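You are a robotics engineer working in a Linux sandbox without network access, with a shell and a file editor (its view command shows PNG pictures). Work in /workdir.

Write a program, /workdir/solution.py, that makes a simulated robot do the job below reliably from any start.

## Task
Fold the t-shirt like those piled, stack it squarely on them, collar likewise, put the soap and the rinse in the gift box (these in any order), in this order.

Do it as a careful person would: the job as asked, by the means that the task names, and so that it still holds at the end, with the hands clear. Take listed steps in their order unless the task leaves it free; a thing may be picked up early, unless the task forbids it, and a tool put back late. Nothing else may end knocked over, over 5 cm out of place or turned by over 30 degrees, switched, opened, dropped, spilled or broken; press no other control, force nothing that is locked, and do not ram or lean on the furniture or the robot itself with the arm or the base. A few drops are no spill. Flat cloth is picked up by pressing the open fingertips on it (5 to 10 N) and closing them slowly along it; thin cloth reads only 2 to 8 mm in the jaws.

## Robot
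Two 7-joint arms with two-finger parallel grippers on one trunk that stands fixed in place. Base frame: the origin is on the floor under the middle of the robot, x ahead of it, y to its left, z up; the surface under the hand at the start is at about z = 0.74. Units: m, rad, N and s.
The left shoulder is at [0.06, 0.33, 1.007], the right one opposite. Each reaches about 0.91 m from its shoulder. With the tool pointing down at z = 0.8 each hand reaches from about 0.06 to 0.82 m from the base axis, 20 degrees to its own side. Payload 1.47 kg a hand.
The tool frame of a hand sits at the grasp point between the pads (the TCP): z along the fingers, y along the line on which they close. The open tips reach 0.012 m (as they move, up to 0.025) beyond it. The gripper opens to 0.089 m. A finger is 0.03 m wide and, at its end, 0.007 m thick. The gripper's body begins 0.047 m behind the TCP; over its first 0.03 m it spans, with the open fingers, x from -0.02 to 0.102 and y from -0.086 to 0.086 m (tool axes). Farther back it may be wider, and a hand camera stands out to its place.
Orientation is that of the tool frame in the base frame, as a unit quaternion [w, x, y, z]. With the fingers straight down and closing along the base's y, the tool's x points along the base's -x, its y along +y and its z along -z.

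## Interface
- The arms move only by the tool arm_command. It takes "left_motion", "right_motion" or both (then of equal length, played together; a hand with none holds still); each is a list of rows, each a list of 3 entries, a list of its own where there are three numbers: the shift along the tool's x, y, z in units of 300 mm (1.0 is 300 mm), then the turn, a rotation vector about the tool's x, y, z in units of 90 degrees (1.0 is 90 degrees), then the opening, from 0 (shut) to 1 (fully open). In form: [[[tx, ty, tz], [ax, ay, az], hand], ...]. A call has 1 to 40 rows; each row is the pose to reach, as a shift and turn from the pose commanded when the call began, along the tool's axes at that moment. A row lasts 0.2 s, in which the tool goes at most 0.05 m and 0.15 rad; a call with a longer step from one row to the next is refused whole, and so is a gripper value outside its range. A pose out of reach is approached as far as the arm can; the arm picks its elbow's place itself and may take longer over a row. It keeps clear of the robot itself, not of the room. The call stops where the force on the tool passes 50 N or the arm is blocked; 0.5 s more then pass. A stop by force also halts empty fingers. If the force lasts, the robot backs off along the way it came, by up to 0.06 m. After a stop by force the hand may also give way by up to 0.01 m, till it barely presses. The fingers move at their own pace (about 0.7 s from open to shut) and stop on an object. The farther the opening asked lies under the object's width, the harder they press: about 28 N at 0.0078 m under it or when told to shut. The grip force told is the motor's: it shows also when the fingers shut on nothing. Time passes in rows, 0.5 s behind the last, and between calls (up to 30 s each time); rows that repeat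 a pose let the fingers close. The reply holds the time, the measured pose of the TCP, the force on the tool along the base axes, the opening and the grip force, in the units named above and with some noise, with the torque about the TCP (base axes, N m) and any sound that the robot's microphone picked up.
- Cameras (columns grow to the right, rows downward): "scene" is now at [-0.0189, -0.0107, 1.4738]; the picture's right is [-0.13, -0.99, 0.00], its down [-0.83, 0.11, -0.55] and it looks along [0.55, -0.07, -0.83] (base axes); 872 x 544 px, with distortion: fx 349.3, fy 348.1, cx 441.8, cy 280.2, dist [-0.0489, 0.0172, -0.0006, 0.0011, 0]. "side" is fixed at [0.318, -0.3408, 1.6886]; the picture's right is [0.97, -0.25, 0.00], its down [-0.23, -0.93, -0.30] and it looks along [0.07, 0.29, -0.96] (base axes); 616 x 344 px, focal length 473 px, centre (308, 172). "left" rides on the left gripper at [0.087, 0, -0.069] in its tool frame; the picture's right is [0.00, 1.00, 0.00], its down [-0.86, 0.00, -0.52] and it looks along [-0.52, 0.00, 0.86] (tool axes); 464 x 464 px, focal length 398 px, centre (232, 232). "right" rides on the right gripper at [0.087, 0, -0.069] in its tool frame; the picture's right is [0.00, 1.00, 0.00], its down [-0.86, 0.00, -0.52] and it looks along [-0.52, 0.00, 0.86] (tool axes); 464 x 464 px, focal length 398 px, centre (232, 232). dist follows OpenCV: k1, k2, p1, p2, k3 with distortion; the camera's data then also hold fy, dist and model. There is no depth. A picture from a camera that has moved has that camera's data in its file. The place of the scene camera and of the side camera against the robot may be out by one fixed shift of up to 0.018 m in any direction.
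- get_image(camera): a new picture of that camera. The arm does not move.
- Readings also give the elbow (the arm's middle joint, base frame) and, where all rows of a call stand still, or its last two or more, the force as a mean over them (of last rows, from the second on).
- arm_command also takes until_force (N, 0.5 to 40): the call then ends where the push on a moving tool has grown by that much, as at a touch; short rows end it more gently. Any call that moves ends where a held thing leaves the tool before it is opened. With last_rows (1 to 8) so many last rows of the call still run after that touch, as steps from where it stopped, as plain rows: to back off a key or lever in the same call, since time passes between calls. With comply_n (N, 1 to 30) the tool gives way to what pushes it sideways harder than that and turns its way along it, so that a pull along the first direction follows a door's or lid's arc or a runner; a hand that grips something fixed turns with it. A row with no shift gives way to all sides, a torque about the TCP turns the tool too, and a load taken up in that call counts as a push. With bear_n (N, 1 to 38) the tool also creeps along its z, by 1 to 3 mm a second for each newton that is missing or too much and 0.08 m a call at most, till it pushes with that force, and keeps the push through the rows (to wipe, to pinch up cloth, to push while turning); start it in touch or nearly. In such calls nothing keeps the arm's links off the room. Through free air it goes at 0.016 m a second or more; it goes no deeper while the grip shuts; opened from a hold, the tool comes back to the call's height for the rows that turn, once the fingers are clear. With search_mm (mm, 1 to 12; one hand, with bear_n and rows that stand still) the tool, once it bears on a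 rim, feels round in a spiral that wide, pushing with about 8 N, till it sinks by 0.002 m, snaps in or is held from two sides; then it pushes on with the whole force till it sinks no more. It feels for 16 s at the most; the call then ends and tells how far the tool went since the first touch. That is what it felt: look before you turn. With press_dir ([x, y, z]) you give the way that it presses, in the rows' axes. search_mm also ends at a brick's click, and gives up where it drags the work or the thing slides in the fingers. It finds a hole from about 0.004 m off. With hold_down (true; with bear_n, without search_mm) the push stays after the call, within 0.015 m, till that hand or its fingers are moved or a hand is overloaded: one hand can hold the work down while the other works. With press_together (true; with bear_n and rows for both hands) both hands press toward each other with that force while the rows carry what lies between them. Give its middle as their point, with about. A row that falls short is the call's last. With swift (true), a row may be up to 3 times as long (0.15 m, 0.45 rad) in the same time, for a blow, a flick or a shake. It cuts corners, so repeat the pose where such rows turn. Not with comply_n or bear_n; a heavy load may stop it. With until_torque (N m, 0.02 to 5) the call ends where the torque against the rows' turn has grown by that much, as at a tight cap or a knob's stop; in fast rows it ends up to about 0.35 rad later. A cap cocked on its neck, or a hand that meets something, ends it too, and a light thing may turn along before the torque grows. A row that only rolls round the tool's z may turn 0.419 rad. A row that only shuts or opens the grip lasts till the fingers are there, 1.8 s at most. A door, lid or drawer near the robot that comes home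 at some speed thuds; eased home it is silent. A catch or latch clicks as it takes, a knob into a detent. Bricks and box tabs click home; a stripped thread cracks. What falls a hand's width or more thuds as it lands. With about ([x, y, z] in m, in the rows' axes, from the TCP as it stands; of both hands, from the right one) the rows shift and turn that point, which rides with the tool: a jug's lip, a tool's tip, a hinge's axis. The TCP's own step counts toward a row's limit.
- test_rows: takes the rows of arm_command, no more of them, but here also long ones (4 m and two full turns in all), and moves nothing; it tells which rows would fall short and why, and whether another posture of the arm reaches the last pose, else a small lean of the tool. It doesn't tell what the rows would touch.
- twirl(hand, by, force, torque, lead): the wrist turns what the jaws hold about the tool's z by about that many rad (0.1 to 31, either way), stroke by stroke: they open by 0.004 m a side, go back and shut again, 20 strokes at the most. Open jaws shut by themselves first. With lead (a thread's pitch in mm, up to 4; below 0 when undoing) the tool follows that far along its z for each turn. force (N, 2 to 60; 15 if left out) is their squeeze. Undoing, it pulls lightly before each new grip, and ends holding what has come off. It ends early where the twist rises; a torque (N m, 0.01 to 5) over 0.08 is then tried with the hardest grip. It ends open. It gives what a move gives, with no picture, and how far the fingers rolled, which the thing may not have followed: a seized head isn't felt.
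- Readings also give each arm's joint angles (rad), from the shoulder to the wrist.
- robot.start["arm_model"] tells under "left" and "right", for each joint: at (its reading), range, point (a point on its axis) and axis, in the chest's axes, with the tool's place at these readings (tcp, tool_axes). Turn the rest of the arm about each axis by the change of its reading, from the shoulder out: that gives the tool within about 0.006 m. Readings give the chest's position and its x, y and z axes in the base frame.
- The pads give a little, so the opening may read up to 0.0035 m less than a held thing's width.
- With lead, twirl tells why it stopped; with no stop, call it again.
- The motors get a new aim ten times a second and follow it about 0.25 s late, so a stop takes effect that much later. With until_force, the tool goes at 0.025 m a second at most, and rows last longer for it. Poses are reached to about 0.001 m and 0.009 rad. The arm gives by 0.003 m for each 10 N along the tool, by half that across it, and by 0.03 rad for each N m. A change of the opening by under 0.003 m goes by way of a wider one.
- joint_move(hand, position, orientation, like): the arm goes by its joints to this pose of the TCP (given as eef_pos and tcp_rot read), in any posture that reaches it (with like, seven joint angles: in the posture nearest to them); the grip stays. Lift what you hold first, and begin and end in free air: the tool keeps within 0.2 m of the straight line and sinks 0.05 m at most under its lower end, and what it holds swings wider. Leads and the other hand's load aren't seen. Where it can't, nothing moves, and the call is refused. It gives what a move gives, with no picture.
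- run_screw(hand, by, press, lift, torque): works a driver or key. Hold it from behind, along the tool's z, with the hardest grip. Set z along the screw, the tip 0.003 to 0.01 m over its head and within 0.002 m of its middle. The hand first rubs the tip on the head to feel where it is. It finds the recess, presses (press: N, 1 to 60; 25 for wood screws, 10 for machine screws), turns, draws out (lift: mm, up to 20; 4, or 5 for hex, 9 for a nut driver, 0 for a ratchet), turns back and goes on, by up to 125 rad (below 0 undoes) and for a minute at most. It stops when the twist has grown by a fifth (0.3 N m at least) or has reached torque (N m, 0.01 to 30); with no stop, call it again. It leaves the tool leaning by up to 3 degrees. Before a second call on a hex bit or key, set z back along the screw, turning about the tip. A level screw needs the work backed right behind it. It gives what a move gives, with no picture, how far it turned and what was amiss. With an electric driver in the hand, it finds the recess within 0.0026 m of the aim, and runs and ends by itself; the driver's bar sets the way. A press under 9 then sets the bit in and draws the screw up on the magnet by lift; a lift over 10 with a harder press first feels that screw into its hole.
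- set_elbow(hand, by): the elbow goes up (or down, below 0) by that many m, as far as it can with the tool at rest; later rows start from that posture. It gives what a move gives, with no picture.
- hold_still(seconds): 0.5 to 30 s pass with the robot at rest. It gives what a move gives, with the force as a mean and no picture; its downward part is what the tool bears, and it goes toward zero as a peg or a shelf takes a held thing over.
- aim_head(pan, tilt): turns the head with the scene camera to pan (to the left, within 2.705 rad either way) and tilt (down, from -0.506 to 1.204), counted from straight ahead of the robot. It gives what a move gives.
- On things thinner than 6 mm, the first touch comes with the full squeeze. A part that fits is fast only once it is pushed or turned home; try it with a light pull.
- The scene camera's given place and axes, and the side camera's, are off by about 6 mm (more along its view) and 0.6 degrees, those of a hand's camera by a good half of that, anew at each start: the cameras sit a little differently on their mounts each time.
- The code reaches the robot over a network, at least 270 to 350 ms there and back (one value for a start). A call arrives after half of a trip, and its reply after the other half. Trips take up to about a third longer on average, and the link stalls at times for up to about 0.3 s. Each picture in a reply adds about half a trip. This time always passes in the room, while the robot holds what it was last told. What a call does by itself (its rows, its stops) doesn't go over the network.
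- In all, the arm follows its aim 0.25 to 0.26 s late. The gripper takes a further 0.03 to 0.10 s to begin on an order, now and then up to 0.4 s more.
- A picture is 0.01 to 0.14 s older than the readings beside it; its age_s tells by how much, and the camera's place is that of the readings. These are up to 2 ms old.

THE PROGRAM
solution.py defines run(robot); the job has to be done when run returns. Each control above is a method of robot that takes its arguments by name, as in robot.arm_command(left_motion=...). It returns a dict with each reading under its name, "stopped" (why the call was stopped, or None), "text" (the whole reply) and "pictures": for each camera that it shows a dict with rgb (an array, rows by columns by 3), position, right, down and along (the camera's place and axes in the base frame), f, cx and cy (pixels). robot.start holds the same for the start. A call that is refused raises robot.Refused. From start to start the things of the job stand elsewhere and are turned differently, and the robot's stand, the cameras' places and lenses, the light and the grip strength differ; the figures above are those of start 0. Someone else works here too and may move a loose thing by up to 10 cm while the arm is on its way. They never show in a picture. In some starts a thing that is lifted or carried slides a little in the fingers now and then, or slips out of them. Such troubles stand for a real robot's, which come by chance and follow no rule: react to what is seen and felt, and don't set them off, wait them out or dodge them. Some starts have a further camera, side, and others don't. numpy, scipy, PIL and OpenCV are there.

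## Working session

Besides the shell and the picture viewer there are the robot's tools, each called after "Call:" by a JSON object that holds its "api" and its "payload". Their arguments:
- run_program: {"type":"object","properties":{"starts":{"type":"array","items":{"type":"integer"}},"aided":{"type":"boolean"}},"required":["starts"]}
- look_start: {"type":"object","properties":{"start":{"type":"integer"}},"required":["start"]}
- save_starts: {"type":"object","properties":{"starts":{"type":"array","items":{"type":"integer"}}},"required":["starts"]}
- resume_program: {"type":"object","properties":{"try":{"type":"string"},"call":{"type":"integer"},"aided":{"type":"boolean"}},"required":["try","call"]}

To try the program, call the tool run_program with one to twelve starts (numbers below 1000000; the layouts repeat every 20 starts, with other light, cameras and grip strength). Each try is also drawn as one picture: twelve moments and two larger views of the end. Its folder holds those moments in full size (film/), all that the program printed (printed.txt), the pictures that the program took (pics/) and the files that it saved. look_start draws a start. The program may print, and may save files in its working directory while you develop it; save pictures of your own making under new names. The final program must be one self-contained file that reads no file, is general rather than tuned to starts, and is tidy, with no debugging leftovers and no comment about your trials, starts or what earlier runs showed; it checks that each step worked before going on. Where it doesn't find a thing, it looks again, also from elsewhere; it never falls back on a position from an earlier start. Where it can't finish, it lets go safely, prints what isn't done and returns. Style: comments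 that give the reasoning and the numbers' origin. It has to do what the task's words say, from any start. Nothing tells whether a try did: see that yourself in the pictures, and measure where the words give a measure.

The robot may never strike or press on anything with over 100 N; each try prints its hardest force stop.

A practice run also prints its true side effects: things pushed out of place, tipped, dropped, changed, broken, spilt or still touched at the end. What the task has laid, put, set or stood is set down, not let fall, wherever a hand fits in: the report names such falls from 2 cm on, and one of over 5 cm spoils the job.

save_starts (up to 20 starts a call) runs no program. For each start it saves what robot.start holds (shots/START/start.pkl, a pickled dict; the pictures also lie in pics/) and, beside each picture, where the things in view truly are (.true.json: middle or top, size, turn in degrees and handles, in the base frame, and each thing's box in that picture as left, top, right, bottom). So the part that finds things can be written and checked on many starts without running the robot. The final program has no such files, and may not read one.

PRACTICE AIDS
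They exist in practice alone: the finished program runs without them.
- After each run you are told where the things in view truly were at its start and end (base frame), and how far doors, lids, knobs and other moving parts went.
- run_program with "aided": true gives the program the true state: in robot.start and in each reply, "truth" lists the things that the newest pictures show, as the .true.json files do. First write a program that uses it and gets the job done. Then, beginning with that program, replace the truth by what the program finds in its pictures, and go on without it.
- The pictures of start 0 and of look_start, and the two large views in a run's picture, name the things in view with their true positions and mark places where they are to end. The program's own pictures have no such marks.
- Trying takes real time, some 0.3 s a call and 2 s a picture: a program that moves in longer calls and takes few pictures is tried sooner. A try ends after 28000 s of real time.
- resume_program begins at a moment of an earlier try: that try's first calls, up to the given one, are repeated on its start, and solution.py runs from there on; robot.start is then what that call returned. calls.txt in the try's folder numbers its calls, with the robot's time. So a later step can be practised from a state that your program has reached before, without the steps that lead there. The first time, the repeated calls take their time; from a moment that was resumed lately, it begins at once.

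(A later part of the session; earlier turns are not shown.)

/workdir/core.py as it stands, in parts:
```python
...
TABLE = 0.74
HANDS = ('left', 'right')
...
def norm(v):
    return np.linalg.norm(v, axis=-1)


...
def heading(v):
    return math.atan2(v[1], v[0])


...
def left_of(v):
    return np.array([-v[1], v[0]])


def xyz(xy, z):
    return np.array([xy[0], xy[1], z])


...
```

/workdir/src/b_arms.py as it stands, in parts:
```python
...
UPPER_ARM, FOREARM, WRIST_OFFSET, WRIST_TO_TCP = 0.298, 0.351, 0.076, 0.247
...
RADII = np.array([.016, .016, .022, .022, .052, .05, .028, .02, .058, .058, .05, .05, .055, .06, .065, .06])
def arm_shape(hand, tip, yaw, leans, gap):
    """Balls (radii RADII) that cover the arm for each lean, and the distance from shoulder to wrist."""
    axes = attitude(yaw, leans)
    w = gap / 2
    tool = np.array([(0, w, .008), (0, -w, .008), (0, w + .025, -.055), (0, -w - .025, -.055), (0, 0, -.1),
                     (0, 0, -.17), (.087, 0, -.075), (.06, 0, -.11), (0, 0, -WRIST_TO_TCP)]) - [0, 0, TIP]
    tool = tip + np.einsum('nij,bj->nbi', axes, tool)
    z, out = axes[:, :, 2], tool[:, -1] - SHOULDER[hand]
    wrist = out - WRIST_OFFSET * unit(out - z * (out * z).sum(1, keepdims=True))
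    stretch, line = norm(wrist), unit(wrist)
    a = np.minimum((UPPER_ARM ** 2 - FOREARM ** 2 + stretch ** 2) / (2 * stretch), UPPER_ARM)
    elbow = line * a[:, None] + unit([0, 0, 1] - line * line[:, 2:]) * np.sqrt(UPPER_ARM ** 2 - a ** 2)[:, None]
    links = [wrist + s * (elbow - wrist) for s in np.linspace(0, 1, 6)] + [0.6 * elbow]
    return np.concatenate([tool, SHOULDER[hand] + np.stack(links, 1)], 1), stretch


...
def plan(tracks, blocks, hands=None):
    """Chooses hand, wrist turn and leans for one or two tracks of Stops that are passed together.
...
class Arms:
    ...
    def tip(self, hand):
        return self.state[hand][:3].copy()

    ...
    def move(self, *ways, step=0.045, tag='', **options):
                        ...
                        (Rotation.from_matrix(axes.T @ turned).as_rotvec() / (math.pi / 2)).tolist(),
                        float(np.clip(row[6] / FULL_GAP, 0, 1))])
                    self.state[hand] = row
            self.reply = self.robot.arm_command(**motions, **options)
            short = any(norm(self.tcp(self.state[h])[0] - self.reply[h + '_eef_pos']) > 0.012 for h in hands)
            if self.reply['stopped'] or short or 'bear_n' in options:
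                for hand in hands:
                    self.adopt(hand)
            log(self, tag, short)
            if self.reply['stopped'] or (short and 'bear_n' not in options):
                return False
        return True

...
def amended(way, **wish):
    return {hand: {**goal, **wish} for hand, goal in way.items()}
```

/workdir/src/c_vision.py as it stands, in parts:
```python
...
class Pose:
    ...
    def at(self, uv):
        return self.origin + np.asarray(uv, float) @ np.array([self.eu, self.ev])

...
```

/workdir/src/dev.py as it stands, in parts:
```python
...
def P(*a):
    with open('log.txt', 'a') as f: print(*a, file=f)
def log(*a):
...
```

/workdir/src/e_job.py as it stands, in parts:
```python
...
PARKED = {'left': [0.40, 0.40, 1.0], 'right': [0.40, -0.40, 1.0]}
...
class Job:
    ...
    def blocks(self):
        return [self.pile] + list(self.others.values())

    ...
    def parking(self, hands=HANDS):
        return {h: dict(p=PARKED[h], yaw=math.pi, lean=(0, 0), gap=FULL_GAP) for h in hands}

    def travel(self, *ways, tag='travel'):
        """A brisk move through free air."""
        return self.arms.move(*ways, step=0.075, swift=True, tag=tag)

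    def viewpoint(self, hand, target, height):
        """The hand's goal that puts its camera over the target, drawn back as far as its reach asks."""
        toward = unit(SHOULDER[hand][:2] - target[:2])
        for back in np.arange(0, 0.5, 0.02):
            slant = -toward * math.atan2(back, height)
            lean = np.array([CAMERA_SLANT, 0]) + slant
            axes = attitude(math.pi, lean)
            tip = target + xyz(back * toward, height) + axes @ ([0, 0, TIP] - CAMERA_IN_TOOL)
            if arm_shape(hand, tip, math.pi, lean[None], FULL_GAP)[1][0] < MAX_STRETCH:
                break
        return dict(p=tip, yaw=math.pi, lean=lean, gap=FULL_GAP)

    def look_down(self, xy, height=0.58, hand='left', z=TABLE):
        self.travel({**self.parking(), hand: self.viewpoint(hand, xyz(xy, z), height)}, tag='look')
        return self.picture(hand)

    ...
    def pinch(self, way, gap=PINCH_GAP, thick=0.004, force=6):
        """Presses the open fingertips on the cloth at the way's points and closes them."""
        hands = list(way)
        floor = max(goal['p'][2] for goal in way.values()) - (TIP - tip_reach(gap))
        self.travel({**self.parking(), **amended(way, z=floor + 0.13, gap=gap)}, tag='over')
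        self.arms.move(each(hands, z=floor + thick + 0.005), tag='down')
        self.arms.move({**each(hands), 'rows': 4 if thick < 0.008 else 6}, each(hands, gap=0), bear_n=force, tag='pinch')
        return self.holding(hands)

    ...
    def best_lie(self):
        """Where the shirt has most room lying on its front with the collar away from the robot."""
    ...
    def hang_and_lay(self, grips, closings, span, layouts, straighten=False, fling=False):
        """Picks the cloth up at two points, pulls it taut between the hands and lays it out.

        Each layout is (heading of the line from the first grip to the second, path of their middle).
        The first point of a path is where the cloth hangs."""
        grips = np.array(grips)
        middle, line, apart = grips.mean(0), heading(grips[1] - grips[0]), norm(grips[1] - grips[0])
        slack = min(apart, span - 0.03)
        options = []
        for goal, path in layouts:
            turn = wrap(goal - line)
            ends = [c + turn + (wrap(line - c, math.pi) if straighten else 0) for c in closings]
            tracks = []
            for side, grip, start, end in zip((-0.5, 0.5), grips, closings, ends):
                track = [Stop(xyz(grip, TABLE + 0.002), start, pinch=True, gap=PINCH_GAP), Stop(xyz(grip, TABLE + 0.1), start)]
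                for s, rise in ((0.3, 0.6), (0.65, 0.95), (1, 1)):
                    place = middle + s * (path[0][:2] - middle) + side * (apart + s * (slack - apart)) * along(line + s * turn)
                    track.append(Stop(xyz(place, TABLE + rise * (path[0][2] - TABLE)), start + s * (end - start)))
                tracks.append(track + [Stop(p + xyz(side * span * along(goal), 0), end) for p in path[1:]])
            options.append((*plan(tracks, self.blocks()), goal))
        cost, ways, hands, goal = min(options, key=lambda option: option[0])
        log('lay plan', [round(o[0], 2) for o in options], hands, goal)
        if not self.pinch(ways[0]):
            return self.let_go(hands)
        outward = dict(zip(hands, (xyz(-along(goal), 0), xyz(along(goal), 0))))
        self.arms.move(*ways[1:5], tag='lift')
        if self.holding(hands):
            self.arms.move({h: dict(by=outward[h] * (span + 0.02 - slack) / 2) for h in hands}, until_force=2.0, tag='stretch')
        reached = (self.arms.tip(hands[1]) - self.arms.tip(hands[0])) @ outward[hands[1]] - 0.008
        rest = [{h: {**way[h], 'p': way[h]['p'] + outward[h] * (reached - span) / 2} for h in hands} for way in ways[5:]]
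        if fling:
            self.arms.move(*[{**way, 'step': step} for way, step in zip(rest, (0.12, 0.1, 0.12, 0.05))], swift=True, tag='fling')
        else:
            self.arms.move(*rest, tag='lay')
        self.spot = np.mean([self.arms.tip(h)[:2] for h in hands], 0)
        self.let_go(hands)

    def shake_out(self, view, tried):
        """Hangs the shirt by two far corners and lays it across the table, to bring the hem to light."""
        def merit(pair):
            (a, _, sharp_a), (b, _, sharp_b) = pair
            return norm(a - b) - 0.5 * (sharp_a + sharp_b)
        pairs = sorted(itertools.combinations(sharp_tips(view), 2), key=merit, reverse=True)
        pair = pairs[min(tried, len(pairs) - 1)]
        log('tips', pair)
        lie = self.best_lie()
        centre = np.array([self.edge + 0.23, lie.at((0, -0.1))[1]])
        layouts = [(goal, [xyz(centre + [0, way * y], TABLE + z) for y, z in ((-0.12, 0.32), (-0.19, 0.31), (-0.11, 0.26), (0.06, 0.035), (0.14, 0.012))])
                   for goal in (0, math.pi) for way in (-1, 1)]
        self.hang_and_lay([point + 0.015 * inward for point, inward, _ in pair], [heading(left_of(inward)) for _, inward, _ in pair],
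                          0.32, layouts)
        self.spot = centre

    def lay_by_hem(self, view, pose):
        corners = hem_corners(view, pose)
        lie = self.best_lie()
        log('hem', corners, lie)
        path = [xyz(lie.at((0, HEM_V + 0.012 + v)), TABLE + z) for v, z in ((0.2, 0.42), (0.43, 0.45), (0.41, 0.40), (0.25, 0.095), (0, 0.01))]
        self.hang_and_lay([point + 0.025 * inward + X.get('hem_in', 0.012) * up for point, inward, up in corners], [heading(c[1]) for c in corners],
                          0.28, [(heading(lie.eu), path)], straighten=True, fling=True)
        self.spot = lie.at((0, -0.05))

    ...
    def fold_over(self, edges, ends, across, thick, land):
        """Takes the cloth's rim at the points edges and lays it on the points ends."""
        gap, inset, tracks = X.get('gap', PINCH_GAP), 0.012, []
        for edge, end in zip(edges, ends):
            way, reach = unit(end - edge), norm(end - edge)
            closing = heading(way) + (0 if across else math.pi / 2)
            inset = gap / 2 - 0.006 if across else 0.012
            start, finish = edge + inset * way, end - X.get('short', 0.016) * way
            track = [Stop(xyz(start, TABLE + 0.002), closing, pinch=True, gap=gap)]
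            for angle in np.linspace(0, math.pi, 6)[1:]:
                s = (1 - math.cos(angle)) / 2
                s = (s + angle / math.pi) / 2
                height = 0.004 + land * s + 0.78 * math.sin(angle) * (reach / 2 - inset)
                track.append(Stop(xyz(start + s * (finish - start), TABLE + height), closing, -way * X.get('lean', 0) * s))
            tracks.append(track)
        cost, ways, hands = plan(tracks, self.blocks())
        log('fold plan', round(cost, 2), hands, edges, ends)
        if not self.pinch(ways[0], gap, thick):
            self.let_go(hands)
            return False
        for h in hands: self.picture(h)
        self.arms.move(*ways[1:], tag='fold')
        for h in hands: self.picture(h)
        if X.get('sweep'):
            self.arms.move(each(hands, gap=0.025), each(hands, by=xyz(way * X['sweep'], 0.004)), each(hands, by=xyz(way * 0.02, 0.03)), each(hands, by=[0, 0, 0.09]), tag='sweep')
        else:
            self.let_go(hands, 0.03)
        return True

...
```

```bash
        view = self.see_shirt()
        pose = HALVES[-first].refine(view, pose)
        self.report(view, pose, 'side 1')
        self.fold_side(view, pose, -first)
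        view = self.see_shirt(0.5)
        self.report(view, pose, 'side 2')
        self.fold_half(view, pose)
        self.spot = pose.at((0, -0.16 if X['half'] else 0.06))
        view = self.see_shirt(0.4)
        self.report(view, pose, 'half')
        return view, pose

    # ---- stacking

    def stack(self, view, pose):
        (cx, cy), (a, b), degrees = cv2.minAreaRect(view.outline.astype(np.float32))
        angle = pose.angle + (math.pi if X['half'] else 0)
        angle += wrap(math.radians(degrees) - angle, math.pi / 2)
        packet = Pose((cx, cy), angle, FRONT)
        end = -1 if X['carry'] != 4 else 1
        v = extent(view, packet, 1, 0, 0.015)
        length = v[1] - v[0]
        gap = X.get('cgap', 0.05)
        across = X['carry'] != 1
        inset = gap / 2 - 0.007 if across else 0.015
        grip = packet.at((0, v[int(end > 0)] - end * inset))
        free, reach = -end * packet.ev, length - inset
        free2 = -end * along(self.pile.angle)
        goal = self.pile.centre - free2 * (length / 2 - inset)
        closing = heading(free) + (0 if across else math.pi / 2)
        top, options = self.pile.top, []
        for extra in (0, -2 * math.pi):
            turn = (heading(free2) - heading(free) + (0 if X['half'] else math.pi)) % (2 * math.pi) + extra
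            track = [Stop(xyz(grip, TABLE + 0.002), closing, pinch=True, gap=gap)]
            track += [Stop(xyz(grip + free * reach * d, TABLE + reach * h), closing) for d, h in ((0.08, 0.3), (0.4, 0.75), (0.7, 1.1))]
            a, b = xyz(grip + free * reach * 0.7, top + reach + 0.03), xyz(goal + free2 * reach * 0.95, top + reach + 0.03)
            track += [Stop(a + s * (b - a), closing + s * turn) for s in (0, 0.5, 1)]
            track += [Stop(xyz(goal + free2 * reach * d, top + 0.008 + reach * h), closing + turn) for d, h in ((0.9, 0.97), (0.6, 0.8), (0.25, 0.45), (0.05, 0.12), (0, 0))]
            options.append(plan([track], self.blocks(), ('left',)))
        cost, ways, hands = min([o for o in options if o], key=lambda o: o[0])
        log('carry plan', round(cost, 2), packet, length)
        if not self.pinch(ways[0], gap, 0.018):
            self.let_go(hands)
            return False
        self.picture('left')
        self.arms.move(*ways[1:5], tag='lift')
        self.picture('scene'); self.picture('left')
        self.arms.move(*ways[5:7], tag='carry')
        self.picture('scene')
        self.arms.move(*ways[7:], tag='lay')
        self.picture('left')
        self.let_go(hands)
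        view = View(self.look_down(self.pile.centre, 0.4, z=top), self.pile.centre, z=top + 0.01)
        view.set_cloth(blobs(view.dyed())[0])
        log('view', view)
        self.picture('scene')
EOF
cat > src/dev.py <<'EOF'
import os, time, pickle
N = int(os.getcwd().split('start')[-1].split('_')[0]) if 'start' in os.getcwd() else 0
T0 = time.time(); NV = [0]
def P(*a):
    with open('log.txt', 'a') as f: print(*a, file=f)
def log(*a):
    if a and isinstance(a[0], Arms):
        s = a[0]; L = s.reply
        def one(h):
            st = s.state[h]; e = arm_shape(h, st[:3], st[3], st[None, 4:6], 0.04)[0][0, -2]
            return f"{h[0]}:{np.round(st[:3],3).tolist()} y={st[3]:.2f} l={np.round(st[4:6],2).tolist()} g={s.gap(h):.4f} F={s.force(h).tolist()} e={norm(e-L[h+'_elbow']):.2f}"
        P(f"[{time.time()-T0:5.0f}s t={L['t']:.1f}] {a[1]} {'STOP' if L['stopped'] else ''}{' SHORT' if a[2] else ''}", one('left'), one('right'))
        for l in L['text'].split('\n'):
            if not any(l.startswith(k) for k in ('t:', 'left_', 'right_', 'chest', 'head pan', 'left joints', 'right joints')): P('   >', l[:200])
    elif a and a[0] == 'view':
        v = a[1]; im = np.clip(v.rgb, 0, 255).astype(np.uint8).copy()
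        cv2.imwrite(f'view{NV[0]:02d}.png', im[..., ::-1]); pickle.dump((v.cam, v.centre, v.z), open(f'view{NV[0]:02d}.pkl', 'wb')); P('view', NV[0], np.round(v.centre, 3)); NV[0] += 1
    else:
        with np.printoptions(precision=3, suppress=True): P(*a)
EDGES = {16: .35, 2: .3, 7: .3, 9: .3, 14: .3, 1: .25, 3: .25, 12: .25, 18: .25}
def truth_scene(job):
    T = job.robot.get_image(camera='scene')['truth']
    job.edge = EDGES.get(N % 20, 0.2)
    for t in T:
        n = t['name']
        if n.startswith('tie'): job.spot = np.array(t['centre'][:2])
        elif 'stock' in n:
            if t['centre'][2] > 0.79: job.pile = Block(t['centre'], math.radians(t['yaw'] + 90), t['size'][1::-1], t['foot_top_z'][1])
        elif n == 'bandana':
            c = np.array(t['corners'])[:, :2]; job.others[n] = Block((c.min(0) + c.max(0)) / 2, 0, c.max(0) - c.min(0), 0.82)
        elif 'centre' in t and 'board' not in n:
            job.others[n] = Block(t['centre'], math.radians(t['yaw']), t['size'][:2], t['foot_top_z'][1])
    log(job.pile, job.others)
EOF
cat > src/exp.py <<'EOF'
def run(robot):
    V, L = N // 20 % 6, int(N % 20 == 13)
    X.update([[dict(across=0, half=1, carry=0), dict(across=0, half=0, carry=0)],
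              [dict(across=0, lean=0.6, half=1, carry=4), dict(across=0, lean=0.6, half=0, carry=4)],
              [dict(across=1, sweep=0.025, half=1, carry=0), dict(across=1, sweep=0.025, half=0, carry=0)],
              [dict(across=1, lean=0.6, half=0, carry=0), dict(across=1, lean=0.6, half=1, carry=0)],
              [dict(across=1, gap=0.03, sweep=0.025, half=0, carry=0, cgap=0.07), dict(across=1, gap=0.03, sweep=0.025, half=1, carry=0, cgap=0.07)],
              [dict(across=0, gap=0.028, half=1, carry=1), dict(across=1, half=1, carry=0, cgap=0.04)]][V][L])
    X.update(lays=3, flat=0.24)
    log(X)
    job = Job(robot)
    robot.aim_head(pan=0, tilt=0.95)
    job.travel({h: dict(z=1.05, yaw=math.pi) for h in HANDS}, job.parking())
    truth_scene(job)
    job.stack(*job.fold())
EOF
cat > mk.sh <<'EOF'
cd /workdir; cat src/a_base.py src/b_arms.py src/c_vision.py $(ls src/d_*.py 2>/dev/null) src/e_job.py > core.py; cat core.py src/dev.py > devcore.py; cat devcore.py src/exp.py > solution.py; python -m py_compile solution.py
EOF
sh mk.sh
cat > fake.py <<'EOF'
# kinematic dry run with canned pictures, to catch plain bugs
import sys,pickle,os,json
from devcore import *
import dv
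class Fake:
    class Refused(Exception): pass
    def __init__(s,start):
        s.start=pickle.load(open(f'/workdir/shots/{start}/start.pkl','rb')); s.r=dict(s.start); s.pics=[]; s.T=list(pickle.load(open(f'/workdir/shots/{start}/T.pkl','rb')).values())
    def aim_head(s,**k): return s.r
    def get_image(s,camera):
        return dict(truth=s.T,pictures={camera:s.pics[0]})
    def arm_command(s,**k):
        r=dict(s.r,stopped=None,text='')
        for h in HANDS:
            if h+'_motion' not in k: continue
            m=k[h+'_motion']; assert len(m)<=40
            w,x,y,z=r[h+'_tcp_rot']; R=Rotation.from_quat([x,y,z,w]); pp=np.zeros(3); pr=Rotation.identity(); f=3 if k.get('swift') else 1
            for t,a,g in m:
                t=np.array(t)*0.3; q=Rotation.from_rotvec(np.array(a)*math.pi/2)
                assert norm(t-pp)<=0.05*f and (pr.inv()*q).magnitude()<=0.15*f; pp,pr=t,q
            r[h+'_eef_pos']=(np.array(r[h+'_eef_pos'])+R.apply(pp)).tolist(); q=(R*pr).as_quat(); r[h+'_tcp_rot']=[q[3],*q[:3]]; r[h+'_finger_gap']=max(g*0.089,0.004); n=len(m)
        r['t']+=0.2*n+0.8; s.r=r; return r
if __name__=='__main__':
    os.makedirs('/tmp/f',exist_ok=True); os.chdir('/tmp/f'); open('log.txt','w')
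    r=Fake(13); job=Job(r); X.update(across=1,half=1,carry=0,sweep=0.02,lays=1)
    r.pics=[dv.load('/workdir/shots/13/pics/000_left.png')]
    job.travel({h: dict(z=1.05, yaw=math.pi) for h in HANDS}, job.parking()); truth_scene(job)
    v=job.see_shirt(); job.shake_out(v,0)
    r.pics=[dv.load('/workdir/runs/005_start33/pics/'+sorted(f for f in os.listdir('/workdir/runs/005_start33/pics') if f.endswith('left.png'))[1])]
    v=job.see_shirt(); job.lay_by_hem(v,SKIRT.find(v))
    r.pics=[dv.load('/workdir/runs/005_start26/pics/'+sorted(f for f in os.listdir('/workdir/runs/005_start26/pics') if f.endswith('left.png'))[1])]
    job.stack(*job.fold())
EOF
time python fake.py; cut -c1-230 /tmp/f/log.txt
```

```text
[    0s t=3.8] travel  l:[0.4, 0.4, 1.0] y=3.14 l=[0.0, 0.0] g=0.0890 F=[0.5, 0.3, 0.1] e=0.18 r:[0.4, -0.4, 1.0] y=3.14 l=[0.0, 0.0] g=0.0890 F=[0.5, -0.3, 0.1] e=0.10
   > 
Block([0.422, 0.349],3.0,[0.229, 0.189],0.811) {'soap': Block([0.476, -0.292],77.0,[0.04, 0.062],0.773), 'rinse': Block([0.584, -0.291],124.0,[0.036, 0.036],0.822), 'bandana': Block([0.6, -0.455],0.0,[0.216, 0.096],0.820), 'gift b
[    0s t=5.8] look  l:[0.434, 0.034, 1.195] y=3.14 l=[0.54, 0.0] g=0.0890 F=[0.5, 0.3, 0.1] e=0.14 r:[0.4, -0.4, 1.0] y=3.14 l=[0.0, 0.0] g=0.0890 F=[0.5, -0.3, 0.1] e=0.10
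   > 
view 0 [0.461 0.034]
tips ((array([0.415, 0.12 ]), array([ 0.721, -0.693]), 0.32442933320999146), (array([ 0.521, -0.088]), array([-0.115,  0.993]), 0.36891382932662964))
lay plan [np.float64(0.6), np.float64(0.31), np.float64(1.49), np.float64(1.71)] ('left', 'right') 0
[    1s t=7.6] over  l:[0.426, 0.11, 0.871] y=2.38 l=[0.0, 0.0] g=0.0400 F=[0.5, 0.3, 0.1] e=0.07 r:[0.519, -0.073, 0.871] y=1.69 l=[0.0, 0.0] g=0.0400 F=[0.5, -0.3, 0.1] e=0.11
   > 
[    1s t=9.0] down  l:[0.426, 0.11, 0.75] y=2.38 l=[0.0, 0.0] g=0.0400 F=[0.5, 0.3, 0.1] e=0.01 r:[0.519, -0.073, 0.75] y=1.69 l=[0.0, 0.0] g=0.0400 F=[0.5, -0.3, 0.1] e=0.16
   > 
[    1s t=10.8] pinch  l:[0.426, 0.11, 0.75] y=2.38 l=[-0.0, -0.0] g=0.0040 F=[0.5, 0.3, 0.1] e=0.01 r:[0.519, -0.073, 0.75] y=1.69 l=[0.0, 0.0] g=0.0040 F=[0.5, -0.3, 0.1] e=0.16
   > 
[    1s t=14.2] lift  l:[0.327, -0.1, 1.06] y=3.47 l=[0.08, -0.13] g=0.0040 F=[0.5, 0.3, 0.1] e=0.08 r:[0.533, -0.1, 1.06] y=2.78 l=[0.0, 0.0] g=0.0040 F=[0.5, -0.3, 0.1] e=0.10
   > 
[    1s t=15.4] stretch  l:[0.26, -0.1, 1.06] y=3.47 l=[0.08, -0.13] g=0.0040 F=[0.5, 0.3, 0.1] e=0.11 r:[0.6, -0.1, 1.06] y=2.78 l=[0.0, 0.0] g=0.0040 F=[0.5, -0.3, 0.1] e=0.16
   > 
[    1s t=19.0] lay  l:[0.264, 0.16, 0.752] y=3.47 l=[0.08, 0.13] g=0.0040 F=[0.5, 0.3, 0.1] e=0.12 r:[0.596, 0.16, 0.752] y=2.78 l=[0.15, 0.0] g=0.0040 F=[0.5, -0.3, 0.1] e=0.30
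   > 
[    1s t=20.6] release  l:[0.264, 0.16, 0.872] y=3.47 l=[0.08, 0.13] g=0.0400 F=[0.5, 0.3, 0.1] e=0.23 r:[0.596, 0.16, 0.872] y=2.78 l=[0.15, 0.0] g=0.0400 F=[0.5, -0.3, 0.1] e=0.28
   > 
[    1s t=23.2] look  l:[0.403, 0.02, 1.195] y=3.14 l=[0.54, 0.0] g=0.0890 F=[0.5, 0.3, 0.1] e=0.14 r:[0.4, -0.4, 1.0] y=3.14 l=[0.0, 0.0] g=0.0890 F=[0.5, -0.3, 0.1] e=0.10
   > 
view 1 [0.43 0.02]
hem [(array([ 0.702, -0.128]), array([0.03, 1.  ]), array([-1.  ,  0.03])), (array([0.702, 0.196]), array([ 0.003, -1.   ]), array([-1.   , -0.003]))] Pose([0.53, 0.01],-5.7,1,misfit 0.000)
lay plan [np.float64(31.02)] ('left', 'right') -1.6707963267948966
[    2s t=26.0] over  l:[0.691, -0.103, 0.871] y=-0.03 l=[0.3, -0.01] g=0.0400 F=[0.5, 0.3, 0.1] e=0.23 r:[0.69, 0.171, 0.871] y=3.14 l=[0.48, 0.0] g=0.0400 F=[0.5, -0.3, 0.1] e=0.32
   > 
[    2s t=27.4] down  l:[0.691, -0.103, 0.75] y=-0.03 l=[0.3, -0.01] g=0.0400 F=[0.5, 0.3, 0.1] e=0.26 r:[0.69, 0.171, 0.75] y=3.14 l=[0.48, 0.0] g=0.0400 F=[0.5, -0.3, 0.1] e=0.36
   > 
[    2s t=29.2] pinch  l:[0.691, -0.103, 0.75] y=-0.03 l=[0.3, -0.01] g=0.0040 F=[0.5, 0.3, 0.1] e=0.26 r:[0.69, 0.171, 0.75] y=3.14 l=[0.48, 0.0] g=0.0040 F=[0.5, -0.3, 0.1] e=0.36
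   > 
[    3s t=38.0] lift  l:[0.554, 0.114, 1.152] y=2.61 l=[0.1, -0.06] g=0.0040 F=[0.5, 0.3, 0.1] e=0.01 r:[0.444, -0.076, 1.152] y=5.76 l=[0.0, 0.0] g=0.0040 F=[0.5, -0.3, 0.1] e=0.06
   > 
[    3s t=39.6] lift  l:[0.481, 0.141, 1.16] y=3.04 l=[0.0, 0.0] g=0.0040 F=[0.5, 0.3, 0.1] e=0.05 r:[0.456, -0.108, 1.16] y=6.18 l=[0.0, 0.0] g=0.0040 F=[0.5, -0.3, 0.1] e=0.07
   > 
[    3s t=40.6] stretch  l:[0.483, 0.165, 1.16] y=3.04 l=[0.0, 0.0] g=0.0040 F=[0.5, 0.3, 0.1] e=0.06 r:[0.453, -0.133, 1.16] y=6.18 l=[0.0, 0.0] g=0.0040 F=[0.5, -0.3, 0.1] e=0.07
   > 
[    3s t=43.8] fling  l:[0.284, 0.181, 0.75] y=3.04 l=[0.08, 0.13] g=0.0040 F=[0.5, 0.3, 0.1] e=0.12 r:[0.255, -0.109, 0.75] y=6.18 l=[0.0, 0.0] g=0.0040 F=[0.5, -0.3, 0.1] e=0.07
   > 
[    3s t=45.4] release  l:[0.284, 0.181, 0.87] y=3.04 l=[0.08, 0.13] g=0.0400 F=[0.5, 0.3, 0.1] e=0.23 r:[0.255, -0.109, 0.87] y=6.18 l=[0.0, 0.0] g=0.0400 F=[0.5, -0.3, 0.1] e=0.16
   > 
[    3s t=48.0] look  l:[0.454, 0.015, 1.195] y=3.14 l=[0.54, 0.0] g=0.0890 F=[0.5, 0.3, 0.1] e=0.11 r:[0.4, -0.4, 1.0] y=3.14 l=[0.0, 0.0] g=0.0890 F=[0.5, -0.3, 0.1] e=0.10
   > 
view 2 [0.48  0.015]
fit Pose([0.4604, 0.0407],2.7,1,misfit 0.137) Pose([0.47, 0.1343],82.7,1,misfit 0.286) 0.133776
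flat Pose([0.4604, 0.0407],2.7,1,misfit 0.137) 
   u: {-0.24: [-145.0, 169.0], -0.18: [-161.0, 161.0], -0.12: [-160.0, 162.0], -0.06: [-159.0, 159.0], 0: [-176.0, 210.0], 0.06: [-200.0, 235.0], 0.11: [-176.0, 173.0]} 
   v: {-0.14: [-232.0, 128.0], -0.07: [-240.0, 157.0], 0: [-241.0, 158.0], 0.07: [-240.0, 153.0], 0.14: [-241.0, 124.0]}
fold plan 4.79 ('right', 'left') [array([0.248, 0.195]), array([0.518, 0.247])] [array([0.255, 0.057]), array([0.528, 0.031])]
[    4s t=50.6] over  l:[0.519, 0.233, 0.871] y=3.19 l=[0.0, 0.0] g=0.0400 F=[0.5, 0.3, 0.1] e=0.04 r:[0.249, 0.181, 0.871] y=3.19 l=[0.0, 0.0] g=0.0400 F=[0.5, -0.3, 0.1] e=0.08
   > 
[    4s t=52.0] down  l:[0.519, 0.233, 0.75] y=3.19 l=[0.0, 0.0] g=0.0400 F=[0.5, 0.3, 0.1] e=0.05 r:[0.249, 0.181, 0.75] y=3.19 l=[0.0, 0.0] g=0.0400 F=[0.5, -0.3, 0.1] e=0.14
   > 
[    4s t=53.8] pinch  l:[0.519, 0.233, 0.75] y=3.19 l=[0.0, -0.0] g=0.0040 F=[0.5, 0.3, 0.1] e=0.05 r:[0.249, 0.181, 0.75] y=3.19 l=[-0.0, -0.0] g=0.0040 F=[0.5, -0.3, 0.1] e=0.14
   > 
[    4s t=56.6] fold  l:[0.528, 0.047, 0.752] y=3.19 l=[0.0, 0.0] g=0.0040 F=[0.5, 0.3, 0.1] e=0.09 r:[0.254, 0.073, 0.752] y=3.19 l=[0.0, 0.0] g=0.0040 F=[0.5, -0.3, 0.1] e=0.07
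   > 
[    4s t=58.4] sweep  l:[0.53, 0.007, 0.876] y=3.19 l=[0.0, 0.0] g=0.0250 F=[0.5, 0.3, 0.1] e=0.06 r:[0.256, 0.033, 0.876] y=3.19 l=[0.0, 0.0] g=0.0250 F=[0.5, -0.3, 0.1] e=0.06
   > 
[    4s t=60.6] look  l:[0.397, 0.029, 1.195] y=3.14 l=[0.54, 0.0] g=0.0890 F=[0.5, 0.3, 0.1] e=0.15 r:[0.4, -0.4, 1.0] y=3.14 l=[0.0, 0.0] g=0.0890 F=[0.5, -0.3, 0.1] e=0.10
   > 
view 3 [0.423 0.029]
side 1 Pose([0.4602, 0.0422],3.7,1,misfit 0.155) 
   u: {-0.24: [-146.0, 167.0], -0.18: [-163.0, 160.0], -0.12: [-161.0, 160.0], -0.06: [-158.0, 160.0], 0: [-173.0, 214.0], 0.06: [-197.0, 237.0], 0.11: [-179.0, 172.0]} 
   v: {-0.14: [-231.0, 130.0], -0.07: [-239.0, 157.0], 0: [-241.0, 158.0], 0.07: [-243.0, 157.0], 0.14: [-243.0, 125.0]}
fold plan 0.09 ('right', 'left') [array([ 0.252, -0.139]), array([ 0.519, -0.192])] [array([0.242, 0.005]), array([0.501, 0.092])]
[    5s t=62.6] over  l:[0.518, -0.178, 0.871] y=3.21 l=[0.0, 0.0] g=0.0400 F=[0.5, 0.3, 0.1] e=0.20 r:[0.251, -0.125, 0.871] y=3.21 l=[0.0, 0.0] g=0.0400 F=[0.5, -0.3, 0.1] e=0.18
   > 
[    5s t=64.0] down  l:[0.518, -0.178, 0.75] y=3.21 l=[0.0, 0.0] g=0.0400 F=[0.5, 0.3, 0.1] e=0.23 r:[0.251, -0.125, 0.75] y=3.21 l=[0.0, 0.0] g=0.0400 F=[0.5, -0.3, 0.1] e=0.08
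   > 
[    5s t=65.8] pinch  l:[0.518, -0.178, 0.75] y=3.21 l=[0.0, -0.0] g=0.0040 F=[0.5, 0.3, 0.1] e=0.23 r:[0.251, -0.125, 0.75] y=3.21 l=[-0.0, -0.0] g=0.0040 F=[0.5, -0.3, 0.1] e=0.08
   > 
[    5s t=68.6] fold  l:[0.502, 0.076, 0.752] y=3.21 l=[0.0, 0.0] g=0.0040 F=[0.5, 0.3, 0.1] e=0.07 r:[0.243, -0.011, 0.752] y=3.21 l=[0.0, 0.0] g=0.0040 F=[0.5, -0.3, 0.1] e=0.04
   > 
[    5s t=70.4] sweep  l:[0.499, 0.116, 0.876] y=3.21 l=[0.0, 0.0] g=0.0250 F=[0.5, 0.3, 0.1] e=0.02 r:[0.241, 0.029, 0.876] y=3.21 l=[0.0, 0.0] g=0.0250 F=[0.5, -0.3, 0.1] e=0.06
   > 
[    5s t=72.6] look  l:[0.396, 0.029, 1.115] y=3.14 l=[0.54, 0.0] g=0.0890 F=[0.5, 0.3, 0.1] e=0.16 r:[0.4, -0.4, 1.0] y=3.14 l=[0.0, 0.0] g=0.0890 F=[0.5, -0.3, 0.1] e=0.10
   > 
view 4 [0.422 0.029]
side 2 Pose([0.4602, 0.0422],3.7,1,misfit 0.155) 
   u: {-0.24: [-130.0, 167.0], -0.18: [-163.0, 160.0], -0.12: [-161.0, 160.0], -0.06: [-158.0, 160.0], 0: [-175.0, 214.0], 0.06: [-197.0, 237.0], 0.11: [-177.0, 174.0]} 
   v: {-0.14: [-230.0, 129.0], -0.07: [-239.0, 156.0], 0: [-241.0, 159.0], 0.07: [-242.0, 156.0], 0.14: [-243.0, 124.0]}
fold plan 0.39 ('left', 'right') [array([0.612, 0.121]), array([ 0.625, -0.014])] [array([0.231, 0.097]), array([ 0.235, -0.039])]
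[    5s t=74.8] over  l:[0.598, 0.12, 0.871] y=4.78 l=[0.0, 0.0] g=0.0400 F=[0.5, 0.3, 0.1] e=0.07 r:[0.611, -0.015, 0.871] y=1.64 l=[-0.0, 0.06] g=0.0400 F=[0.5, -0.3, 0.1] e=0.20
   > 
[    5s t=76.2] down  l:[0.598, 0.12, 0.755] y=4.78 l=[0.0, 0.0] g=0.0400 F=[0.5, 0.3, 0.1] e=0.12 r:[0.611, -0.015, 0.755] y=1.64 l=[-0.0, 0.06] g=0.0400 F=[0.5, -0.3, 0.1] e=0.24
   > 
[    5s t=78.4] pinch  l:[0.598, 0.12, 0.755] y=4.78 l=[0.0, -0.0] g=0.0040 F=[0.5, 0.3, 0.1] e=0.12 r:[0.611, -0.015, 0.755] y=1.64 l=[-0.0, 0.06] g=0.0040 F=[0.5, -0.3, 0.1] e=0.24
   > 
[    5s t=82.2] fold  l:[0.247, 0.098, 0.758] y=4.78 l=[0.0, 0.0] g=0.0040 F=[0.5, 0.3, 0.1] e=0.11 r:[0.251, -0.038, 0.758] y=1.64 l=[0.08, 0.13] g=0.0040 F=[0.5, -0.3, 0.1] e=0.05
   > 
[    5s t=84.0] sweep  l:[0.207, 0.095, 0.882] y=4.78 l=[0.0, 0.0] g=0.0250 F=[0.5, 0.3, 0.1] e=0.23 r:[0.212, -0.041, 0.882] y=1.64 l=[0.08, 0.13] g=0.0250 F=[0.5, -0.3, 0.1] e=0.18
   > 
[    5s t=86.2] look  l:[0.274, 0.032, 1.015] y=3.14 l=[0.54, 0.0] g=0.0890 F=[0.5, 0.3, 0.1] e=0.19 r:[0.4, -0.4, 1.0] y=3.14 l=[0.0, 0.0] g=0.0890 F=[0.5, -0.3, 0.1] e=0.10
   > 
[    5s t=87.4] look  l:[0.397, 0.029, 1.015] y=3.14 l=[0.54, 0.0] g=0.0890 F=[0.5, 0.3, 0.1] e=0.16 r:[0.4, -0.4, 1.0] y=3.14 l=[0.0, 0.0] g=0.0890 F=[0.5, -0.3, 0.1] e=0.10
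   > 
view 5 [0.424 0.029]
half Pose([0.4602, 0.0422],3.7,1,misfit 0.155) 
   u: {-0.24: [-142.0, 167.0], -0.18: [-163.0, 159.0], -0.12: [-161.0, 160.0], -0.06: [-158.0, 160.0], 0: [-173.0, 214.0], 0.06: [-197.0, 237.0], 0.11: [-179.0, 174.0]} 
   v: {-0.14: [-231.0, 130.0], -0.07: [-239.0, 156.0], 0: [-241.0, 158.0], 0.07: [-242.0, 158.0], 0.14: [-243.0, 123.0]}
carry plan 0.3 Pose([0.4249, 0.0251],182.1,-1,misfit 0.000) 0.39952224409248505
[    5s t=89.4] over  l:[0.601, 0.031, 0.87] y=1.61 l=[0.0, 0.0] g=0.0500 F=[0.5, 0.3, 0.1] e=0.11 r:[0.4, -0.4, 1.0] y=3.14 l=[0.0, 0.0] g=0.0890 F=[0.5, -0.3, 0.1] e=0.10
   > 
[    5s t=90.8] down  l:[0.601, 0.031, 0.763] y=1.61 l=[0.0, 0.0] g=0.0500 F=[0.5, 0.3, 0.1] e=0.15 r:[0.4, -0.4, 1.0] y=3.14 l=[0.0, 0.0] g=0.0890 F=[0.5, -0.3, 0.1] e=0.10
   > 
[    5s t=93.0] pinch  l:[0.601, 0.031, 0.763] y=1.61 l=[0.0, -0.0] g=0.0040 F=[0.5, 0.3, 0.1] e=0.15 r:[0.4, -0.4, 1.0] y=3.14 l=[0.0, 0.0] g=0.0890 F=[0.5, -0.3, 0.1] e=0.10
   > 
[    5s t=96.6] lift  l:[0.334, 0.022, 1.223] y=1.61 l=[0.0, 0.0] g=0.0040 F=[0.5, 0.3, 0.1] e=0.07 r:[0.4, -0.4, 1.0] y=3.14 l=[0.0, 0.0] g=0.0890 F=[0.5, -0.3, 0.1] e=0.10
   > 
[    5s t=102.6] carry  l:[0.602, 0.358, 1.223] y=4.76 l=[0.3, 0.0] g=0.0040 F=[0.5, 0.3, 0.1] e=0.06 r:[0.4, -0.4, 1.0] y=3.14 l=[0.0, 0.0] g=0.0890 F=[0.5, -0.3, 0.1] e=0.10
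   > 
[    5s t=106.6] lay  l:[0.24, 0.339, 0.819] y=4.76 l=[-0.26, -0.15] g=0.0040 F=[0.5, 0.3, 0.1] e=0.21 r:[0.4, -0.4, 1.0] y=3.14 l=[0.0, 0.0] g=0.0890 F=[0.5, -0.3, 0.1] e=0.10
   > 
[    5s t=108.2] release  l:[0.24, 0.339, 0.939] y=4.76 l=[-0.26, -0.15] g=0.0400 F=[0.5, 0.3, 0.1] e=0.26 r:[0.4, -0.4, 1.0] y=3.14 l=[0.0, 0.0] g=0.0890 F=[0.5, -0.3, 0.1] e=0.10
   > 
[    5s t=110.4] look  l:[0.395, 0.349, 1.086] y=3.14 l=[0.54, 0.0] g=0.0890 F=[0.5, 0.3, 0.1] e=0.32 r:[0.4, -0.4, 1.0] y=3.14 l=[0.0, 0.0] g=0.0890 F=[0.5, -0.3, 0.1] e=0.10
   > 
view 6 [0.422 0.349]/workdir/devcore.py:108: RuntimeWarning: invalid value encountered in sqrt
  elbow = line * a[:, None] + unit([0, 0, 1] - line * line[:, 2:]) * np.sqrt(UPPER_ARM ** 2 - a ** 2)[:, None]

real	0m6.212s
user	0m5.856s
sys	0m0.236s
```

```bash
cd /workdir; python - <<'EOF'
import re
s=open('src/b_arms.py').read()
s=s.replace("a = np.minimum((UPPER_ARM ** 2 - FOREARM ** 2 + stretch ** 2) / (2 * stretch), UPPER_ARM)","a = np.clip((UPPER_ARM ** 2 - FOREARM ** 2 + stretch ** 2) / (2 * stretch), -UPPER_ARM, UPPER_ARM)")
s=s.replace("log(self, tag, short)","log(self, tag, short, rows)")
open('src/b_arms.py','w').write(s)
s=open('src/e_job.py').read()
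s=s.replace("""        self.travel({**self.parking(), hand: self.viewpoint(hand, xyz(xy, z), height)}, tag='look')
""","""        self.approach({hand: self.viewpoint(hand, xyz(xy, z), height)}, tag='look')
""")
s=s.replace("""        self.travel({**self.parking(), **amended(way, z=floor + 0.13, gap=gap)}, tag='over')
""","""        self.approach(amended(way, z=floor + 0.13, gap=gap), tag='over')
""")
s=s.replace("""    def viewpoint(""","""    def approach(self, way, tag=''):
        \"\"\"Travels to the way's goals; by way of the parking places if the arms could meet.\"\"\"
        out = {h for h in HANDS if norm(self.arms.tip(h) - PARKED[h]) > 0.02}
        detour = [self.parking()] if out and len(out | set(way)) == 2 else []
        return self.travel(*detour, way, tag=tag)

    def viewpoint(""")
s=s.replace("""        Each layout is (heading of the line from the first grip to the second, path of their middle).""","""        Each layout is (heading of the line from the first grip to the second, path of their middle, extra cost).""")
s=s.replace("for goal, path in layouts:","for goal, path, extra in layouts:")
s=s.replace("""            options.append((*plan(tracks, self.blocks()), goal))
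        cost, ways, hands, goal = min(options, key=lambda option: option[0])
""","""            cost, ways, hands = plan(tracks, self.blocks())
            options.append((cost + extra, ways, hands, goal, extra))
        cost, ways, hands, goal, extra = min(options, key=lambda option: option[0])
""")
s=s.replace("        if fling:\n","        if fling and not extra:\n")
s=s.replace("""        lie = self.best_lie()
        centre = np.array([self.edge + 0.23, lie.at((0, -0.1))[1]])
        layouts = [(goal, [xyz(centre + [0, way * y], TABLE + z) for y, z in ((-0.12, 0.32), (-0.19, 0.31), (-0.11, 0.26), (0.06, 0.035), (0.14, 0.012))])
                   for goal in (0, math.pi) for way in (-1, 1)]
        self.hang_and_lay([point + 0.015 * inward for point, inward, _ in pair], [heading(left_of(inward)) for _, inward, _ in pair],
                          0.32, layouts)
        self.spot = centre
""","""        centre = np.array([self.edge + 0.23, self.best_lie().at((0, -0.1))[1]])
        layouts = self.crosswise(centre, ((-0.12, 0.32), (-0.19, 0.31), (-0.11, 0.26), (0.06, 0.035), (0.14, 0.012)), 0)
        self.hang_and_lay([point + 0.015 * inward for point, inward, _ in pair], [heading(left_of(inward)) for _, inward, _ in pair],
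                          0.32, layouts)
        self.spot = centre

    @staticmethod
    def crosswise(centre, path, extra):
        return [(goal, [xyz(centre + [0, way * y], TABLE + z) for y, z in path], extra) for goal in (0, math.pi) for way in (-1, 1)]
""")
s=s.replace("""0.28, [(heading(lie.eu), path)], straighten=True""","""0.28, [(heading(lie.eu), path, 0)] + self.crosswise(np.array([self.edge + 0.25, lie.origin[1]]), ((0, 0.42), (-0.12, 0.36), (-0.14, 0.22), (-0.02, 0.05), (0.08, 0.012)), 15), straighten=True""")
open('src/e_job.py','w').write(s)
s=open('src/dev.py').read()
s=s.replace("""        P(f"[{time""","""        R = {h: a[3].get(h) or [s.state[h]] * len(next(iter(a[3].values()))) for h in HANDS}
        def cl(p, q):
            B = [arm_shape(h, r[:3], r[3], r[None, 4:6], r[6])[0][0] for h, r in zip(HANDS, (p, q))]
            return (norm(B[0][:, None] - B[1]) - RADII[:, None] - RADII).min()
        c = min(cl(p, q) for p, q in zip(R['left'], R['right']))
        P(f"c={c:.2f}[{time""")
s=s.replace("if not any(l.startswith","if l and not any(l.startswith")
open('src/dev.py','w').write(s)
EOF
sh mk.sh; python fake.py; cut -c1-40 /tmp/f/log.txt | grep -E "^c=|plan" | paste - - -
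```

```text
c=0.33[    0s t=3.8] travel  l:[0.4, 0.4	c=0.28[    0s t=5.8] look  l:[0.434, 0.0	lay plan [np.float64(0.6), np.float64(0.
c=0.05[    1s t=8.8] over  l:[0.426, 0.1	c=0.05[    1s t=10.2] down  l:[0.426, 0.	c=0.05[    1s t=12.0] pinch  l:[0.426, 0
c=0.03[    1s t=15.4] lift  l:[0.327, -0	c=0.03[    1s t=16.6] stretch  l:[0.26, 	c=0.03[    1s t=20.2] lay  l:[0.264, 0.1
c=0.08[    1s t=21.8] release  l:[0.264,	c=0.08[    1s t=25.6] look  l:[0.403, 0.	lay plan [np.float64(31.02), np.float64(
c=0.14[    3s t=28.8] over  l:[0.69, 0.1	c=0.14[    3s t=30.2] down  l:[0.69, 0.1	c=0.14[    3s t=32.0] pinch  l:[0.69, 0.
c=0.07[    3s t=36.6] lift  l:[0.325, 0.	c=0.07[    3s t=37.6] stretch  l:[0.3, 0	c=0.03[    3s t=41.4] lay  l:[0.304, 0.0
c=0.07[    3s t=43.0] release  l:[0.304,	c=0.07[    3s t=46.6] look  l:[0.454, 0.	fold plan 4.79 ('right', 'left') [array(
c=0.02[    5s t=50.4] over  l:[0.519, 0.	c=0.02[    5s t=51.8] down  l:[0.519, 0.	c=0.06[    5s t=53.6] pinch  l:[0.519, 0
c=0.05[    5s t=56.4] fold  l:[0.528, 0.	c=0.04[    5s t=58.2] sweep  l:[0.53, 0.	c=0.04[    5s t=61.6] look  l:[0.397, 0.
fold plan 0.09 ('right', 'left') [array(	c=0.06[    5s t=65.4] over  l:[0.518, -0	c=0.06[    5s t=66.8] down  l:[0.518, -0
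c=0.06[    5s t=68.6] pinch  l:[0.518, -	c=0.06[    5s t=71.4] fold  l:[0.502, 0.	c=0.09[    5s t=73.2] sweep  l:[0.499, 0
c=0.09[    5s t=76.6] look  l:[0.396, 0.	fold plan 0.39 ('left', 'right') [array(	c=0.04[    6s t=80.0] over  l:[0.598, 0.
c=0.04[    6s t=81.4] down  l:[0.598, 0.	c=0.04[    6s t=83.6] pinch  l:[0.598, 0	c=0.04[    6s t=87.4] fold  l:[0.247, 0.
c=0.05[    6s t=89.2] sweep  l:[0.207, 0	c=0.05[    6s t=92.4] look  l:[0.274, 0.	c=0.25[    6s t=93.6] look  l:[0.397, 0.
carry plan 0.3 Pose([0.4249, 0.0251],182	c=0.25[    6s t=95.6] over  l:[0.601, 0.	c=0.31[    6s t=97.0] down  l:[0.601, 0.
c=0.34[    6s t=99.2] pinch  l:[0.601, 0	c=0.23[    6s t=102.8] lift  l:[0.334, 0	c=0.24[    6s t=108.8] carry  l:[0.602, 
c=0.49[    6s t=112.8] lay  l:[0.24, 0.3	c=0.48[    6s t=114.4] release  l:[0.24,	c=0.48[    6s t=116.6] look  l:[0.395, 0
```

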